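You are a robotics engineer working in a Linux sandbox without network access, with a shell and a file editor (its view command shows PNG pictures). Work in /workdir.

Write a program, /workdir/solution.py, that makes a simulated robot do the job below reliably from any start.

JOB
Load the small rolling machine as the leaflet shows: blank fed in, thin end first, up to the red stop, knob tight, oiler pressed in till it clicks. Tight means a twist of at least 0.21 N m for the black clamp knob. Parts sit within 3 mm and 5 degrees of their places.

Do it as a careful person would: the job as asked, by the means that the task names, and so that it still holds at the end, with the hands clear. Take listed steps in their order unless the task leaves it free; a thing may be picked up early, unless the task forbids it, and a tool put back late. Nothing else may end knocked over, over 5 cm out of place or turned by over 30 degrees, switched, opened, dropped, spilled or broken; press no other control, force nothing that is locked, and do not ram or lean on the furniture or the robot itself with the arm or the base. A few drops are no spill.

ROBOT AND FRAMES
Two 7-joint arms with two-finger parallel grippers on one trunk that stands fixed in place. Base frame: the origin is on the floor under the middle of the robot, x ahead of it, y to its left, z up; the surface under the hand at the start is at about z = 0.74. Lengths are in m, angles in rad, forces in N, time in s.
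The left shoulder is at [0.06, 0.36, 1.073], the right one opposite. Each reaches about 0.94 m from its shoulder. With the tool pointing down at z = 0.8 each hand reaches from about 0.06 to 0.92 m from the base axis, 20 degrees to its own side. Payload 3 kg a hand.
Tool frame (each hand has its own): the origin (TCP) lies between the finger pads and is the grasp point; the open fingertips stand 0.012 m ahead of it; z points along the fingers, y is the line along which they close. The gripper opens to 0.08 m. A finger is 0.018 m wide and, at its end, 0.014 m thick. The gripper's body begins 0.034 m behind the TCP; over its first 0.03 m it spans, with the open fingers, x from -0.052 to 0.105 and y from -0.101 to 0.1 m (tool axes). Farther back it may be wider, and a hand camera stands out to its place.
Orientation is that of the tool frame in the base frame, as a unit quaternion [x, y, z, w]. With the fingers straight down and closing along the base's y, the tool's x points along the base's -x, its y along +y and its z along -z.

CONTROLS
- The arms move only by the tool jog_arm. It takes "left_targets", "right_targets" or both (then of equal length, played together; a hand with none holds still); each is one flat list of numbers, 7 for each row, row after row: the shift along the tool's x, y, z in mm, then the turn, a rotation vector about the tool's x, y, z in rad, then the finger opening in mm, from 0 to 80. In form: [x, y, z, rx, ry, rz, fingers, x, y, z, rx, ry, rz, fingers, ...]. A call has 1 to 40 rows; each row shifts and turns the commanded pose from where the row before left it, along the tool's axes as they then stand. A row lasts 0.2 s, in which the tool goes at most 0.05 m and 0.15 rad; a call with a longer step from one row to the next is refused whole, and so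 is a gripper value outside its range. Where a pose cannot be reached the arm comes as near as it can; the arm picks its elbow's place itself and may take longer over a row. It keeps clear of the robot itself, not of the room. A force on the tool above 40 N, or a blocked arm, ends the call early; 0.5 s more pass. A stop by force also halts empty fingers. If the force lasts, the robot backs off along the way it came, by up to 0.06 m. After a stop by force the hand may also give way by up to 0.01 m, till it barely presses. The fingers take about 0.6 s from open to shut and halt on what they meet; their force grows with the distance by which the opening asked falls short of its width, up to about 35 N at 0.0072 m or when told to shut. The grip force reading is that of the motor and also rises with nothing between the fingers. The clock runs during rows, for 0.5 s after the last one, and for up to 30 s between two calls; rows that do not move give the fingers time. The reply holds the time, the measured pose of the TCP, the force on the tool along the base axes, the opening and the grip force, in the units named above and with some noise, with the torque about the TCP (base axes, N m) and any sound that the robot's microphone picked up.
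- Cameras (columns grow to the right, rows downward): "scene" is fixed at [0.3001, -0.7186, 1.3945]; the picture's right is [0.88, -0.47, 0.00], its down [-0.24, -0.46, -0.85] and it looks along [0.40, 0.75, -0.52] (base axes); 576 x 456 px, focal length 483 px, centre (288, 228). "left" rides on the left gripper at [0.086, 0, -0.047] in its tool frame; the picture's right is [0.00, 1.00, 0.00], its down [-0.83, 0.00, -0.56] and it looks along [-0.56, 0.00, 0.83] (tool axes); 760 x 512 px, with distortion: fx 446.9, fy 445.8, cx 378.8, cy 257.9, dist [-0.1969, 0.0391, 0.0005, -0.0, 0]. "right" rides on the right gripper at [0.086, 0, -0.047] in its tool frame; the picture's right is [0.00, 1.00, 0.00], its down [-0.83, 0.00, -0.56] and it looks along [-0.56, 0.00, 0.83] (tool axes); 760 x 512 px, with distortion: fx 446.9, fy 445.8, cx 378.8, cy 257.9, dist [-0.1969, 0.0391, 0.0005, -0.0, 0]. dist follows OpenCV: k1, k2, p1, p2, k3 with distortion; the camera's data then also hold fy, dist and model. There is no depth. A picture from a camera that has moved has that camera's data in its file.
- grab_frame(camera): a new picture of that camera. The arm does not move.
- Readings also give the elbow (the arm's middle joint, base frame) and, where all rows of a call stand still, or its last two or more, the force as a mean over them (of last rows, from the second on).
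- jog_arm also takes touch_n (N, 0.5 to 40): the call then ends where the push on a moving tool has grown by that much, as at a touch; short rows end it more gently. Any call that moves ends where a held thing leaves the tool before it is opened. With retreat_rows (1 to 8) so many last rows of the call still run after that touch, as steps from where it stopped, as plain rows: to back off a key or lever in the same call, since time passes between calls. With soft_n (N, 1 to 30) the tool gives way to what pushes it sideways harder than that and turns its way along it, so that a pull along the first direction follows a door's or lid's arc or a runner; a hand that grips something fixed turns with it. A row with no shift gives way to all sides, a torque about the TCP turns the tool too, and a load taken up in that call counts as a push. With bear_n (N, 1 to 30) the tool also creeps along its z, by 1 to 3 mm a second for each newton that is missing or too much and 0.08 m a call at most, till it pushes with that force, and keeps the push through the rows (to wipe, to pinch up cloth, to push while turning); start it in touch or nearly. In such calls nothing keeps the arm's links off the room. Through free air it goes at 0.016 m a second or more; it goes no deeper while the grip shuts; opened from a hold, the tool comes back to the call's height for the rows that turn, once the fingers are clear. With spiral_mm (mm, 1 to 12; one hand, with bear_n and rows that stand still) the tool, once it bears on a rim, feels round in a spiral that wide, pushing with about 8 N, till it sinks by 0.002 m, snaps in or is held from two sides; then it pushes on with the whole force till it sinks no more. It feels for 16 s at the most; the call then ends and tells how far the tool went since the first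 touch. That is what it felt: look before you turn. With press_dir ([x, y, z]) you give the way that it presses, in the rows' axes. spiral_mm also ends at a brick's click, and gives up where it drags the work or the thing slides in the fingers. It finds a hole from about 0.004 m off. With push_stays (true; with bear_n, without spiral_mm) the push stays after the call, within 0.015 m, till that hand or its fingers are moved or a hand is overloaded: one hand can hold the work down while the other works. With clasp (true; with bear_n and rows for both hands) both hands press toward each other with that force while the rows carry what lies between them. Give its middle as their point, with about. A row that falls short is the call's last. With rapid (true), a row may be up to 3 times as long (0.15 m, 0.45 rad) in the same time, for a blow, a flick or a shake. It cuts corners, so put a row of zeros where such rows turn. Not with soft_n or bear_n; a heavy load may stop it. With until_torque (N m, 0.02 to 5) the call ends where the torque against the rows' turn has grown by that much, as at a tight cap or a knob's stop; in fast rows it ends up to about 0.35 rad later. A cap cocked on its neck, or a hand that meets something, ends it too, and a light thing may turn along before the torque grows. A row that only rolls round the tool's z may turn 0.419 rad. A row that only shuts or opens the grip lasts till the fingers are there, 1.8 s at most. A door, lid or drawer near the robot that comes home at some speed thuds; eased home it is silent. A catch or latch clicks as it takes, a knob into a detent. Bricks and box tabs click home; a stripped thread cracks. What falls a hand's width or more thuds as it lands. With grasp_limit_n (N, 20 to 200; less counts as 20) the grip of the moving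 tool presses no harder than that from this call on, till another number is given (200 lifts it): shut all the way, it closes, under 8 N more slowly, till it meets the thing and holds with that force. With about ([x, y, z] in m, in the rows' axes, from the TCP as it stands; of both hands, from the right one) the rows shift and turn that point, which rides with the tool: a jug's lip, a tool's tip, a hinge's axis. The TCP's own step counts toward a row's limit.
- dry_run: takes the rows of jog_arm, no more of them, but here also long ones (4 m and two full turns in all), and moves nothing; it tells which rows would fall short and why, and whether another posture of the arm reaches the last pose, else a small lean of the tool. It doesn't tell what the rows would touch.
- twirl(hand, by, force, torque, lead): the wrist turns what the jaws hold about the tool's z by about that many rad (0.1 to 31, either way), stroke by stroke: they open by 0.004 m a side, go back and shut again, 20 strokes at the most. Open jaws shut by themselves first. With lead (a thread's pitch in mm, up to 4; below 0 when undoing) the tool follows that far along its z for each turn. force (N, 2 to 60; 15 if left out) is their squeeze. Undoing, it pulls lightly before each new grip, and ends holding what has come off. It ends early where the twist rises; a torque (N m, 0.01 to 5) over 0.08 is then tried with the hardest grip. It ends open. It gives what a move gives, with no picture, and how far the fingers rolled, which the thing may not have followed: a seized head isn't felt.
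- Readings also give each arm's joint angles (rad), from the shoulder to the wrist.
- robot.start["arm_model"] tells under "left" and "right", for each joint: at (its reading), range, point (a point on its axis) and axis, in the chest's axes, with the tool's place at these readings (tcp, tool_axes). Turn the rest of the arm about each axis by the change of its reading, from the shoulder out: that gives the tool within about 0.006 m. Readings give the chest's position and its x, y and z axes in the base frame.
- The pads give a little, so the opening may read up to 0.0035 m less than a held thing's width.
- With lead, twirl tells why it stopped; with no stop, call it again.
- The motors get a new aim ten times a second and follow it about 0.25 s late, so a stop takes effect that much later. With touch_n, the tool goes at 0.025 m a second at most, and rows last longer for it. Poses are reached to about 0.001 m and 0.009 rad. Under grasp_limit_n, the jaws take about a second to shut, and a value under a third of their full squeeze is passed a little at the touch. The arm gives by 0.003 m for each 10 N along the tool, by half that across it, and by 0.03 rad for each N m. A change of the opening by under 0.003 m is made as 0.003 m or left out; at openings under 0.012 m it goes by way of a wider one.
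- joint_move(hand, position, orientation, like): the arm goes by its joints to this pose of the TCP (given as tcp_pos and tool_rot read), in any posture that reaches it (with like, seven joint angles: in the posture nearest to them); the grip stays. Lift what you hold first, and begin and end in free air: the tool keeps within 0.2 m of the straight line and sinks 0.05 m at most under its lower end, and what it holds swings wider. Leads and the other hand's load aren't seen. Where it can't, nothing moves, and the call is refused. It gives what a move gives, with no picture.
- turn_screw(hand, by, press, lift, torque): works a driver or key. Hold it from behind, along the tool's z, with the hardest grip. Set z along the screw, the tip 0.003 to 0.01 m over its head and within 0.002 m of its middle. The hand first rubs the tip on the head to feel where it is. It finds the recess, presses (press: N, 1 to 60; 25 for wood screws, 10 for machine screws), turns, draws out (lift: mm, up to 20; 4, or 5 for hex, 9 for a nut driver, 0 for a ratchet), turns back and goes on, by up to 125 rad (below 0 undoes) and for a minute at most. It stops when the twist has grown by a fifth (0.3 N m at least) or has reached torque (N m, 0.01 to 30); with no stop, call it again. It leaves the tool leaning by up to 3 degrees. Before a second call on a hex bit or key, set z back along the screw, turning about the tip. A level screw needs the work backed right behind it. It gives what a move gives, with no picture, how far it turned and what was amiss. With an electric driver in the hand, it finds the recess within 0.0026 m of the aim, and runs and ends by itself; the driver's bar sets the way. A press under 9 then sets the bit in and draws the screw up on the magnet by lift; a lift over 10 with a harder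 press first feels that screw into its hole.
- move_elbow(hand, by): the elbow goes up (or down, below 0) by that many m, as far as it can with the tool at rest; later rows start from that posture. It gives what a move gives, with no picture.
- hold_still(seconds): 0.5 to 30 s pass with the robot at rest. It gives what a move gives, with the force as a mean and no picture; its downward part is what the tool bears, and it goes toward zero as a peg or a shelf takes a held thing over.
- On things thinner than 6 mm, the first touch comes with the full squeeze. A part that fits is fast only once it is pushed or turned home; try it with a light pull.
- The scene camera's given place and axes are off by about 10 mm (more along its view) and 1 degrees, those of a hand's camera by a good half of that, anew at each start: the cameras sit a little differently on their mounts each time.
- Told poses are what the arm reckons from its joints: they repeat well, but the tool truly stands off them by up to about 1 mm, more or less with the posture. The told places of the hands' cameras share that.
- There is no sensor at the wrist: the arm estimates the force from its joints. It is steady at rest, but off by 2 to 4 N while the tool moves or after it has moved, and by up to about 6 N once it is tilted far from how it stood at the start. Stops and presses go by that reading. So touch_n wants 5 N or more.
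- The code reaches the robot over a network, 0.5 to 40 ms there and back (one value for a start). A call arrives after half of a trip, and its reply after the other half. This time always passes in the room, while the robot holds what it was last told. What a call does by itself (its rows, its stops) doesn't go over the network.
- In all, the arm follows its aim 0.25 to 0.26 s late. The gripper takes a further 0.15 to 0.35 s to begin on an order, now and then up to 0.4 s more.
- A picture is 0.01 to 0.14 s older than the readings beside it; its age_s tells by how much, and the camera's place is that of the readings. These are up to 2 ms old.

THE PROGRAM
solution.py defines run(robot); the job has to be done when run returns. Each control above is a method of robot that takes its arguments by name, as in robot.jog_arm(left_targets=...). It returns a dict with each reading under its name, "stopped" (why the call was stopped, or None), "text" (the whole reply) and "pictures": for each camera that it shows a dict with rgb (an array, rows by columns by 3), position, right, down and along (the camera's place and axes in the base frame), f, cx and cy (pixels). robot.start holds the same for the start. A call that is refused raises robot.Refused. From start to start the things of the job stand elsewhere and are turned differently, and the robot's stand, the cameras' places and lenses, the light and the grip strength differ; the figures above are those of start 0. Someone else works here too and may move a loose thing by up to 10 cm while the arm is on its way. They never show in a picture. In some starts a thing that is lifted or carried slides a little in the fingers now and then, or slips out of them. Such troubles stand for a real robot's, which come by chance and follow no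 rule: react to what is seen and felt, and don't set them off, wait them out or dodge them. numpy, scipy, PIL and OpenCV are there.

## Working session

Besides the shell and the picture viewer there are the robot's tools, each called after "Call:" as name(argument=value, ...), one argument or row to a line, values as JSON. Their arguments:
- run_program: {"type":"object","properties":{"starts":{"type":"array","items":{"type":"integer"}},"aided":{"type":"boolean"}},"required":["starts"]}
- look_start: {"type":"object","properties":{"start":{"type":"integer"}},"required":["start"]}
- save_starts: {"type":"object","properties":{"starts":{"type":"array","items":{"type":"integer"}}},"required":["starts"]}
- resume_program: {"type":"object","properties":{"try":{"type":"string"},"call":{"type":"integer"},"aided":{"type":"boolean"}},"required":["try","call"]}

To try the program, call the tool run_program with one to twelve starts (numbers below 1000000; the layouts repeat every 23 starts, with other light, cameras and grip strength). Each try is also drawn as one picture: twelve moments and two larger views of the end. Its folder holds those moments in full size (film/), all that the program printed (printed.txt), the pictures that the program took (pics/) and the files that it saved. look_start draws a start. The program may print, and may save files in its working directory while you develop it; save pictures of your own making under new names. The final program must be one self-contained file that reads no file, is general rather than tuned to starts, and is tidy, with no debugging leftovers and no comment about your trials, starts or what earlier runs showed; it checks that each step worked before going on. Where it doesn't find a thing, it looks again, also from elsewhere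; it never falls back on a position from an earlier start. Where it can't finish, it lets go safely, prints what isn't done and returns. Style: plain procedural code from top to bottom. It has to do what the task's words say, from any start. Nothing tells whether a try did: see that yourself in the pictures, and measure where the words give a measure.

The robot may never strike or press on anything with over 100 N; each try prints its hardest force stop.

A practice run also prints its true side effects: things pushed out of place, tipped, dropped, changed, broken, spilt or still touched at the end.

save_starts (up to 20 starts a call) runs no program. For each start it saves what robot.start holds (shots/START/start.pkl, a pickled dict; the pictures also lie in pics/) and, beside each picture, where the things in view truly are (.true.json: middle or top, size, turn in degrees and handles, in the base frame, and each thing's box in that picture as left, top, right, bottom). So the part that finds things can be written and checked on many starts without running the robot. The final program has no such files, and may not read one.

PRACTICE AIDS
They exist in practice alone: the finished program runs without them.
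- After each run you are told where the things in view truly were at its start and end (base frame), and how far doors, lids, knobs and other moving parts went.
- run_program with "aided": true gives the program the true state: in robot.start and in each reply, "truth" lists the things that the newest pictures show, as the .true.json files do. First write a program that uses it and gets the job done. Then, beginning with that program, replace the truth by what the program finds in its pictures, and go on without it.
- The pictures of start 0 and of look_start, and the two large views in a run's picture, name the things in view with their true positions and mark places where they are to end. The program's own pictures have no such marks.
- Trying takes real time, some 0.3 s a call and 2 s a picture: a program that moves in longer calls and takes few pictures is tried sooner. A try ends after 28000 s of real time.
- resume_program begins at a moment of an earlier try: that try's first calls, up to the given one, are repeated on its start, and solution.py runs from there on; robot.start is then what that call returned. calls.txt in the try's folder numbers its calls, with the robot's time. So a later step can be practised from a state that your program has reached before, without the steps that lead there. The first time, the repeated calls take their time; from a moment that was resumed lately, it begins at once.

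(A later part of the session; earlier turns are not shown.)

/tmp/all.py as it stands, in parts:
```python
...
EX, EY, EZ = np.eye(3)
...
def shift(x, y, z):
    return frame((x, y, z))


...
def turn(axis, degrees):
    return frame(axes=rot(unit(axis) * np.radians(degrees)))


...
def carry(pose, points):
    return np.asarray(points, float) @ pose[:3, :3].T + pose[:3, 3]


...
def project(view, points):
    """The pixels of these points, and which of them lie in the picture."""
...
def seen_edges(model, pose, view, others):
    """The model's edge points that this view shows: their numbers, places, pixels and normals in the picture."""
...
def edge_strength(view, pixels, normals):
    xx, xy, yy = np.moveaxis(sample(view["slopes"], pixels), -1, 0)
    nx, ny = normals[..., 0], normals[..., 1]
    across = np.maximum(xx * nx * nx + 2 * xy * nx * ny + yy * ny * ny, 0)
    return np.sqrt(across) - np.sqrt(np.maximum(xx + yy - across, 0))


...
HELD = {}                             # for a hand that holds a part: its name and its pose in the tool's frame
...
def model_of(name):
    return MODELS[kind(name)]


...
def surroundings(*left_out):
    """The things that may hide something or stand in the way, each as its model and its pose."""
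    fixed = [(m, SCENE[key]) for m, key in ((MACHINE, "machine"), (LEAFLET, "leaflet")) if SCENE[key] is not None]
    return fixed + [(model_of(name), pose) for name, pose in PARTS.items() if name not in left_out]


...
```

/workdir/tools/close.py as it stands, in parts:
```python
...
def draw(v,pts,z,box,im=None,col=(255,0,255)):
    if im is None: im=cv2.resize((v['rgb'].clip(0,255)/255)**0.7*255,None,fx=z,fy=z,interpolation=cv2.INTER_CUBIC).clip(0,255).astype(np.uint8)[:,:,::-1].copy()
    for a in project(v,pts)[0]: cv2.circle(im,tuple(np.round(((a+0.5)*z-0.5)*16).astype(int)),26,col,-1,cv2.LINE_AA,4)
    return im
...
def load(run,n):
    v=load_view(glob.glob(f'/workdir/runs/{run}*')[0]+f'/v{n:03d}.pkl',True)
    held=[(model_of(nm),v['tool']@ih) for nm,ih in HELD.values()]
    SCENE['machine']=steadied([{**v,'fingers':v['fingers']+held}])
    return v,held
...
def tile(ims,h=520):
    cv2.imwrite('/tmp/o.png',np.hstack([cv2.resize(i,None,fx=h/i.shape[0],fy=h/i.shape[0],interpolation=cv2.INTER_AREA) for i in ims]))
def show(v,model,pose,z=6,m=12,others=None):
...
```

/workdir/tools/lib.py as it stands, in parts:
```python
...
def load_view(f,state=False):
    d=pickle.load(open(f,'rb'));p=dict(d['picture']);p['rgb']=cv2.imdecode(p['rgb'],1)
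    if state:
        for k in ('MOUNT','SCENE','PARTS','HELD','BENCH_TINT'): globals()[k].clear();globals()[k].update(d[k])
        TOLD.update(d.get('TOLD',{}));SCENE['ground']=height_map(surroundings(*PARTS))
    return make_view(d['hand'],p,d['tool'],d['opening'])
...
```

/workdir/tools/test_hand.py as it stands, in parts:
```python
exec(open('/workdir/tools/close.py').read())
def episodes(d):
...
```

```bash
cd /workdir && cat > /tmp/a.py <<'E'
exec(open('/workdir/tools/close.py').read())
from scipy.optimize import differential_evolution as de
def brute(run,n,ref):
    d=glob.glob(f'/workdir/runs/{run}*')[0]
    v0=load_view(d+f'/v{ref:03d}.pkl',True);(nm,ih),=HELD.values()
    v=load_view(d+f'/v{n:03d}.pkl',True)
    m=model_of(nm);P=v['tool']@ih;o=surroundings()
    idx,pts,px,nr=seen_edges(m,P,v,o)
    at=m['at'][idx]
    def pose(x): return v['tool']@shift(x[0],x[1],x[2])@turn(EY,x[3])@ih@turn(EZ,x[4])
    def f(x):
        q,ins=project(v,carry(pose(x),at));return -(edge_strength(v,q,nr).clip(-0.008,0.016)*ins).mean()/0.016
    r=de(f,[(-5,5),(-.7,.7),(-3,8),(-8,8),(-12,12)],seed=0,popsize=30,maxiter=120,tol=1e-3,polish=False)
    print(run,n,r.x,-r.fun,-f(np.zeros(5)), 'gravity in tool',v['tool'][:3,:3].T@-EZ)
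    return draw(v,carry(pose(r.x),at)[::2],1,None)
ims=[brute('058_start88',n,114) for n in (115,118,129)]+[brute('058_start87',n,r) for n,r in((120,119),(133,119),(146,145))]
cv2.imwrite('/tmp/o.png',cv2.resize(np.vstack([np.hstack(ims[i:i+3]) for i in range(0,len(ims),3)]),None,fx=0.85,fy=0.85,interpolation=cv2.INTER_AREA))
E
python /tmp/a.py;  tools/lg 058_start91 "== guard" 150 | grep -v " push plan" | grep -vE "machine|down|again" | sed -n 1,35p
```

```text
058_start88 115 [ 0.3   0.04  0.37 -0.8  -4.56] 0.8937977308235353 0.36164520109585857 gravity in tool [ 0.5  -0.    0.87]
058_start88 118 [-0.01  0.64  0.47  0.43 -5.01] 0.8122954132638408 0.5118546831569651 gravity in tool [ 0.56 -0.03  0.83]
058_start88 129 [-1.47  0.66  2.94  1.86 -4.52] 0.7035299988598837 0.390939661143896 gravity in tool [0.51 0.02 0.86]
058_start87 120 [ 0.71  0.22 -0.28  0.22 -4.45] 0.9452302957604235 0.6638623573434667 gravity in tool [ 0.64 -0.    0.77]
058_start87 133 [ 0.31 -0.21  0.21  0.32 -6.35] 0.9300846233849543 0.5519030480039265 gravity in tool [ 0.69 -0.04  0.72]
058_start87 146 [ 0.18  0.18  0.74 -0.13  4.47] 0.8085925583321482 0.3839530137248101 gravity in tool [ 0.27 -0.04  0.96]
 761.2 #372 ===== guard call 372
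 761.2 #372 chain 1 1
 761.2 #372 plan guard via None guard right direct 9.8 detour 12.4
 773.9 #378 grip 23.5 24 31.9 [-0.7 0.3 2.1]
 773.9 #379 in hand guard False 0.50 [0.29 -0.02 -0.17 0.15 0.08 -0.04]
 777.0 #382 in hand guard True 0.93 [0.03 0.01 -0.03 -0.01 -0. -0.01]
 781.9 #384 in hand guard True 0.92 [-0.06 0.02 0.06 0.01 0.02 0.01]
 781.9 #384 off [86.81 0.09]
 781.9 #384 TROUBLE the guard has slid too far in the fingers
 781.9 #384 ===== guard call 384
 784.3 #386 in hand guard True 0.92 [-0.05 0. 0.03 0.01 0. 0.02]
 784.3 #386 put back 0 0
 790.4 #388 in hand guard True 0.83 [-0.09 -0.01 0.13 -0.01 0.02 0.03]
 790.4 #388 off [24.55 0.14]
 793.7 #392 in hand guard True 0.80 [-0.04 -0.04 0.04 -0.01 0.01 -0.03]
 793.7 #392 off [1.15 0.12]
 801.3 #398 chain 1 1
 801.3 #398 plan guard via None guard right direct 9.8 detour 12.2
 811.8 #404 grip 23.2 24 31.8 [1.6 1.1 1.5]
 811.8 #405 in hand guard False 0.48 [0.13 -0.08 -0.2 0.11 0.03 0.09]
 815.0 #408 in hand guard True 0.82 [0. 0.01 -0.01 -0. -0.01 0.]
 817.2 #409 ~ jog_arm stopped in row 5 (right hand): the held thing left the tool; the commanded pose is now the measured one []
 817.2 #409 TROUBLE the guard has slipped out of the fingers
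 817.2 #409 ===== guard call 409
 828.8 #414 UNWIND [-1.69 0.16 1.87 2.49 -0.37 0.54 0.48]
 839.9 #420 find guard 0.47 347 [644.1 -260.44 771.7 25.28 -115.14 -115.63]
 839.9 #420 chain 2 58
 839.9 #420 plan guard via None guard None direct inf detour 33.7
 875.9 #429 grip 23.2 24 32.0 [4.1 -2.9 -0.4]
 875.9 #430 in hand guard False 0.68 [-0.13 0.02 -0.13 -0.08 0.04 0.59]
 879.1 #433 in hand guard True 0.86 [0.02 -0. 0.02 -0. 0.01 -0.01]
 884.5 #435 in hand guard True 0.83 [0.01 -0.02 0.02 0.05 0.02 0.01]
 884.5 #435 off [22.41 0.12]
 887.8 #439 in hand guard True 0.83 [-0.03 0.01 0. 0.01 0.01 -0.]
 887.8 #439 off [0.39 0.11]
```

```bash
cd /workdir && cat tools/test_hand.py; cat src/70_plan.py
```

```text
exec(open('/workdir/tools/close.py').read())
def episodes(d):
    eps=[];last=None
    for l in open(d+'/log.txt'):
        m=re.match(r'\s*[\d.]+ #(\d+)\s+\[view (\d+)',l)
        if m: last=(int(m[1]),int(m[2]))
        if ' grip ' in l and 'stroke' not in l: eps.append([])
        m=re.search(r'in hand ',l)
        if m and eps: eps[-1].append(last)
    return [e for e in eps if len(e)>1]
CUR={}
def snap(h): return CUR['v']
def tool_pose(h): return CUR['v']['tool']
def log(*a): CUR['log'].append(a)
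for pat in sys.argv[1:]:
    for d in sorted(glob.glob('/workdir/runs/'+pat+'*')):
      for e in episodes(d):
        keep=None;out=[];OUTLINES.clear();flag=False
        for call,n in e[:7]:
            v=CUR['v']=load_view(f'{d}/v{n:03d}.pkl',True);h=v['hand'];CUR['log']=[]
            if keep: HELD[h]=keep
            else: first=HELD[h][1]
            was=HELD[h][1];t=time.time()
            look_at_load(h);keep=HELD[h];ch=p6(keep[1]@inv(was))
            s='/'.join(str(a[-2]) for a in CUR['log']) or 'hid'
            if np.abs(ch).max()>0.8 or len(CUR['log'])>1: s='#%d %s%s'%(call,s,np.round(ch,1));flag=True
            out.append(s)
        tot=p6(keep[1]@inv(first))
        if flag or np.abs(tot).max()>1: print(d[-11:],keep[0],' '.join(out),'TOTAL',tot.round(1),flush=True)

# ---------------------------------------------------------------- choosing a grasp

MOST_LEAN = 66.0
EXTRA_MOVE = 8.0                      # the cost of each further move by way of the bench
SPREADS = (8, 14, 24)                 # by how much the jaws may be opened beyond a part's width


def grasp_set(part_kind, pinches):
    """Grasps as tool poses in the part's frame, from (point, line of closing, width, cost, how far back the TCP may lie)."""
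    poses, widths, costs = [], [], []
    for point, closing, span, cost, depths in pinches:
        hand = np.vstack([HAND_SKIN[HAND_SKIN[:, 2] > -110], finger_points(span + 5)])[::2]
        for pitch, flip, depth in product(range(0, 360, 10), (0, 180), depths):
            pose = upright(frame(point), EY, closing) @ turn(EY, pitch) @ turn(EZ, flip) @ shift(0, 0, -depth)
            if depth_in(MODELS[part_kind], carry(pose, hand)).max() < -1.5:
                poses.append(pose), widths.append(span), costs.append(cost + 0.1 * depth)
    return {"poses": np.array(poses), "widths": np.array(widths), "costs": np.array(costs)}


def heading(degrees):
    return turn(EZ, degrees)[:3, 0]


GRASPS = {part_kind: grasp_set(part_kind, pinches) for part_kind, pinches in {
    "rest": [((0, 0, 36), EY, 24, 0.0, (0,)), ((0, 0, 46), EX, 40, 0.1, (0, 6)), ((0, 0, 30), EX, 40, 0.6, (0,)),
             ((12, 0, 51), EY, 24, 1.0, (0, 4, 7)), ((0, 0, 12), EX, 40, 1.0, (3, 7)), ((0, 0, 12), EY, 24, 1.0, (0,))],
    "stop": [((0, 0, 100.5), heading(yaw), 26, 0.0, (0, 7)) for yaw in range(0, 90, 15)]
            + [((0, 0, z), EX, 19.6, 1.0, (4, 8)) for z in (14, 44, 72)],
    "bush": [((0, 0, -6), EY, 34, 0.0, (0, 4, 10)), ((0, 0, -10.5), EY, 34, 0.6, (0, 5)), ((0, 0, 17), EY, 26, 0.5, (0, 6)),
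             ((0, 0, 7), EZ, 38, 1.0, (0, 4, 8))],
    "blank": [((0, 0, z), EY, 14, abs((z + 5) / 21) ** 3, (3, 6, 8)) for z in (-54, -42, -30, -15, 3, 21, 32, 44, 56)],
    "pusher": [((0, 0, 56), EX, 50, 0.0, (0, 5)), ((12, 0, 56), EY, 36, 0.3, (0, 5)), ((0, 0, 36), EX, 50, 1.0, (0,)),
               ((0, 0, 12), EX, 50, 1.0, (0,)), ((12, 0, 30), EY, 36, 1.0, (0,)), ((0, 0, 12), EY, 36, 1.0, (0,))],
    "knob": [((0, 0, 17), heading(yaw), 33, 0.0, (0, 3, 6)) for yaw in (0, 15, 30, 45)]
            + [((0, 0, 12), heading(yaw), 33, 1.5, (7,)) for yaw in (0, 30)] + [((0, 0, 12), EZ, 24, 1.5, (3, 7))],
    "oiler": [((0, 0, 30), EY, 24, 0.0, (0, 3, 6, 8)), ((0, 0, 23), EY, 24, 1.5, (3, 6)), ((0, 0, 37), EY, 24, 1.0, (3, 6)),
              ((0, 0, 23), EZ, 46, 1.0, (2, 6))],
    "guard": [((0, 0, 119), heading(yaw), 24, 0.0, (0,)) for yaw in range(0, 180, 15)],
}.items()}
DRAGS = grasp_set("blank", [((0, 0, z), EY, 14, 0.0, (3, 7, 10)) for z in range(-138, 121, 16)])    # too far out to lift it by


def twins(part_kind, pose):
    """All poses in which the part looks just as it does in this one."""
    if SECTORS[part_kind] == 36 and abs(pose[2, 2]) < 0.9:
        across = unit(np.cross(EZ, pose[:3, 2]))
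        pose = frame(pose[:3, 3], np.c_[across, np.cross(pose[:3, 2], across), pose[:3, 2]])
    return np.array([pose @ turn(EZ, 360 * k / SECTORS[part_kind]) for k in range(SECTORS[part_kind])])


def ease(hand, tools):
    """The cost of each tool pose by its lean and by the arm's limits, there and lifted from there."""
    lean = np.degrees(np.arccos((-tools[:, 2, 2]).clip(-1, 1)))
    lifted = tools.copy()
    lifted[:, 2, 3] = np.maximum(tools[:, 2, 3] + 60, SCENE["bench"] + 230)
    cost = np.maximum(strain(hand, tools), strain(hand, lifted)) + (lean / 35) ** 2 + 6 * tools[:, 2, 1] ** 2
    return np.where(lean < MOST_LEAN, cost, np.inf)


def above_bench(tools):
    lowest = (tools[..., 2, :3] @ HAND["corners"].T).min(-1) - 3
    return np.minimum(lowest, (tools[..., 2, :3] @ FINGER["corners"].T).min(-1) - 1) + tools[..., 2, 3] > SCENE["bench"]


def room_for(hand, tools, widths, obstacles):
    """The cost of each tool pose by how near it comes to things, and the opening that keeps it clearest."""
    def fingers(spread):
        return carry_all(tools[able], finger_points(0) + (widths[able] + spread).clip(max=80)[:, None, None] * sides)

    body, sides = gap_of(obstacles, body_points(hand, tools), 0.7), np.sign(finger_points(2)[:, 1:2]) * EY / 2
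    able = body >= 3
    shut = fingers(1)
    able[able] = (shut[..., 2] > height_at(SCENE["ground"], shut)).all(1)
    gaps = np.zeros((len(SPREADS), len(tools)))
    gaps[:, able] = [gap_of(obstacles, fingers(spread), 0).clip(max=8) for spread in SPREADS]
    with np.errstate(divide="ignore"):
        return 12 / body + 5 / gaps.max(0), (widths + np.array(SPREADS)[gaps.argmax(0)]).clip(max=80)


def hand_fits(hand, tool, opening):
    """Whether the hand can stand at this pose with its jaws so far open."""
    points = np.vstack([body_points(hand, tool[None])[0], carry(tool, finger_points(opening))])
    return np.isfinite(strain(hand, tool[None])[0]) and (points[:, 2] > height_at(height_map(surroundings()), points)).all()


def out_of_sight(tools, point, heights):
    """For each tool pose, whether something stands between its camera and this point."""
    eyes = carry_all(tools, CAMERA_IN_TOOL[None, :3, 3])
    sight = eyes + (point - eyes) * np.linspace(0, 0.85, 16)[:, None]
    return (height_at(heights, sight) > sight[..., 2]).any(1)


def options(name, poses, obstacles, sweeps=(), watched=None, grasps=None):
    """For each hand and grasp of a part at any of these poses: the least cost, with its tool pose and opening.

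    Sweeps are further poses of the hand, each as a change in the base frame, one in the tool's, and the obstacles there;
    watched is a point that the camera should see, with the heights of what may hide it."""
    grasps = grasps or GRASPS[kind(name)]
    tools = np.vstack([twins(kind(name), pose) for pose in poses])[:, None] @ grasps["poses"]
    choices = {}
    for hand in JAWS:
        cost = np.where(above_bench(tools), ease(hand, tools.reshape(-1, 4, 4)).reshape(tools.shape[:2]), np.inf)
        if watched is not None:
            cost += 2 * out_of_sight(tools.reshape(-1, 4, 4), *watched).reshape(cost.shape)
        cost[cost > np.sort(cost, 0)[:max(10, len(tools) // 3)][-1]] = np.inf
        opening = np.zeros(cost.shape)
        twin, grasp = np.nonzero(np.isfinite(cost))
        for first in range(0, len(twin), 100):
            some = twin[first:first + 100], grasp[first:first + 100]
            tight, opening[some] = room_for(hand, tools[some], grasps["widths"][some[1]], obstacles)
            for change, own_change, beside in sweeps:
                there = change @ tools[some] @ own_change
                tight = np.maximum(tight, room_for(hand, there, grasps["widths"][some[1]], beside)[0] + 0.3 * ease(hand, there))
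            cost[some] += tight
        best = cost.argmin(0), np.arange(cost.shape[1])
        choices[hand] = {**grasps, "cost": cost[best] + grasps["costs"] / 2, "tool": tools[best], "opening": opening[best], "back": 0}
    return choices


def options_at(name, pose):
    return options(name, [pose], obstacle_map(surroundings(name) + [(model_of(name), pose)]))


def least(choices):
    return min(choice["cost"].min() for choice in choices.values())


def start_options(name, left_out=()):
    """The grasps of a part from above; failing those, the ones reached along the fingers, or else a little askew."""
    pose, middle, same = PARTS[name], middle_of(name), np.eye(4)
    with_part = obstacle_map(surroundings(name, *left_out) + [(model_of(name), pose)])
    choices = options(name, [pose], with_part)
    if np.isfinite(least(choices)):
        return choices
    without = obstacle_map(surroundings(name, *left_out))
    choices = options(name, [pose], without, [(same, shift(0, 0, -15), without), (same, shift(0, 0, -32), with_part)])
    if np.isfinite(least(choices)) or name in ("blank", "guard"):
        return {hand: {**choice, "cost": choice["cost"] + 3, "back": 32} for hand, choice in choices.items()}
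    if abs(pose[2, 2]) < 0.35:
        pose = upright(frame(middle, pose[:3, :3]), EZ, unit(pose[:3, 2] * (1, 1, 0))) @ frame(-model_of(name)["middle"])
    choices = options(name, spun(pose, middle, (-18, -9, 0, 9, 18)), with_part)
    return {hand: {**choice, "cost": choice["cost"] + 4} for hand, choice in choices.items()}


def best_move(name, starts, ends):
    """The hand and the grasp that serve best at both ends of a move."""
    costs = {hand: starts[hand]["cost"] + ends[hand]["cost"] for hand in JAWS}
    hand = min(costs, key=lambda h: costs[h].min())
    k = costs[hand].argmin()
    in_hand = inv(starts[hand]["poses"][k])
    start = starts[hand]["tool"][k] @ in_hand
    return {"name": name, "hand": hand, "cost": costs[hand][k], "in_hand": in_hand, "width": starts[hand]["widths"][k],
            "start": start, "opening": starts[hand]["opening"][k], "back": starts[hand]["back"],
            "askew": apart(name, PARTS[name], start)[1] > 4,
            "end": ends[hand]["tool"][k] @ in_hand, "release": ends[hand]["opening"][k]}


def free_spots(name, near, count):
    """Places on the bench, well apart, each with a cost by its room and how far it is from the edges, the robot and near."""
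    heights = height_map(surroundings(name))
    taken = (height_at(heights, PLAN) > SCENE["bench"] + 1) | ~SCENE["top"]
    for other in set(PARTS) - {name}:
        taken |= np.linalg.norm(PLAN - middle_of(other)[:2], axis=-1) < 15
    taken |= (np.abs(PLAN - carry(SCENE["machine"], (0, -200, 0))[:2]) < (60, 200)).all(-1)    # the lane of the feed
    room = ndimage.distance_transform_edt(~taken) * CELL
    needed = {"blank": 16, "guard": 55}.get(name, 35)
    away = np.min([np.linalg.norm(PLAN - SHOULDER[hand][:2], axis=-1) for hand in JAWS], 0)
    inland = ndimage.distance_transform_edt(SCENE["top"]) * CELL
    cost = ((90 - room).clip(0) + 0.6 * (130 - inland).clip(0) + 0.15 * (away - 620).clip(0)
            + 0.08 * np.linalg.norm(PLAN - near[:2], axis=-1)) / 25
    cost, spots = np.where(room > needed, cost - cost[room > needed].min(initial=99), np.inf), []
    while len(spots) < count and np.isfinite(cost.min()):
        spots.append((PLAN[np.unravel_index(cost.argmin(), cost.shape)], cost.min()))
        cost[np.linalg.norm(PLAN - spots[-1][0], axis=-1) < 90] = np.inf
    return spots


def set_down_poses(name, near, spared=()):
    """Poses in which the part could be put down on the bench, clear of all and well clear of the spared, and their costs."""
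    heights = widened(height_map(surroundings(name)), 12) + widened(height_map([(model_of(n), PARTS[n]) for n in spared]), 55)
    poses, costs = [], []
    for spot, cost in free_spots(name, near, 9 if name in ("blank", "guard") else 6):
        for lie in PUT_DOWN[kind(name)]:
            for yaw in range(0, 360 // SECTORS[kind(name)] if lie[1] % 180 == 0 else 360, 30):
                pose = shift(*spot, SCENE["bench"]) @ turn(EZ, yaw) @ stance(kind(name), *lie)
                points = carry(pose, SKINS[kind(name)])
                if height_at(heights, points).max() < SCENE["bench"] + 1 and over_bench(points).all():
                    poses.append(pose), costs.append(cost)
    return poses, np.array(costs)


def rough_costs(name, pose):
    """For each hand and grasp, the least cost of a part at this pose on an empty bench."""
    poses = twins(kind(name), pose)
    tools = poses[::3 if len(poses) > 6 else 1, None] @ GRASPS[kind(name)]["poses"]
    costs = np.full((2, *tools.shape[:2]), np.inf)
    able = above_bench(tools) & (tools[..., 2, 2] < 0)
    costs[:, able] = [ease(hand, tools[able]) for hand in JAWS]
    return costs.min(1) + GRASPS[kind(name)]["costs"] / 2


def cheapest_chain(first, between, last, spot_costs):
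    """The cheapest way from start to goal over one to three set-down poses, given each one's costs by hand and grasp."""
    onward = [last]
    for _ in range(3):
        to_goal = spot_costs + (between + onward[-1]).min(1)
        onward.append(np.minimum(last, EXTRA_MOVE + (between + to_goal[:, None]).min(0)))
    chain, here, total = [], first, None
    for after in onward[2::-1]:
        costs = (between + here).min(1) + spot_costs + (between + after).min(1)
        if chain and (here + last).min() <= EXTRA_MOVE + costs.min():
            break
        total = costs.min() if total is None else total
        chain.append(costs.argmin())
        here = between[chain[-1]]
    return total, chain


def by_way_of_bench(name, starts, ends, spared):
    """The best first move to a place on the bench from where the goal can be reached, in one more move or several."""
    def both(choices):
        return np.concatenate([choices[hand]["cost"] for hand in JAWS])

    poses, spot_costs = set_down_poses(name, middle_of(name), spared)
    between, checked = np.array([rough_costs(name, pose).ravel() + 2.2 for pose in poses]), {}
    while poses and len(checked) < 60:
        total, chain = cheapest_chain(both(starts), between, both(ends), spot_costs)
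        unchecked = [k for k in chain if k not in checked]
        if np.isinf(total):
            break
        if not unchecked:
            log("   chain", len(chain), len(checked))
            return {**best_move(name, starts, checked[chain[0]]), "cost": total}
        checked[unchecked[0]] = options_at(name, poses[unchecked[0]])
        between[unchecked[0]] = both(checked[unchecked[0]])
    return {"cost": np.inf}
```

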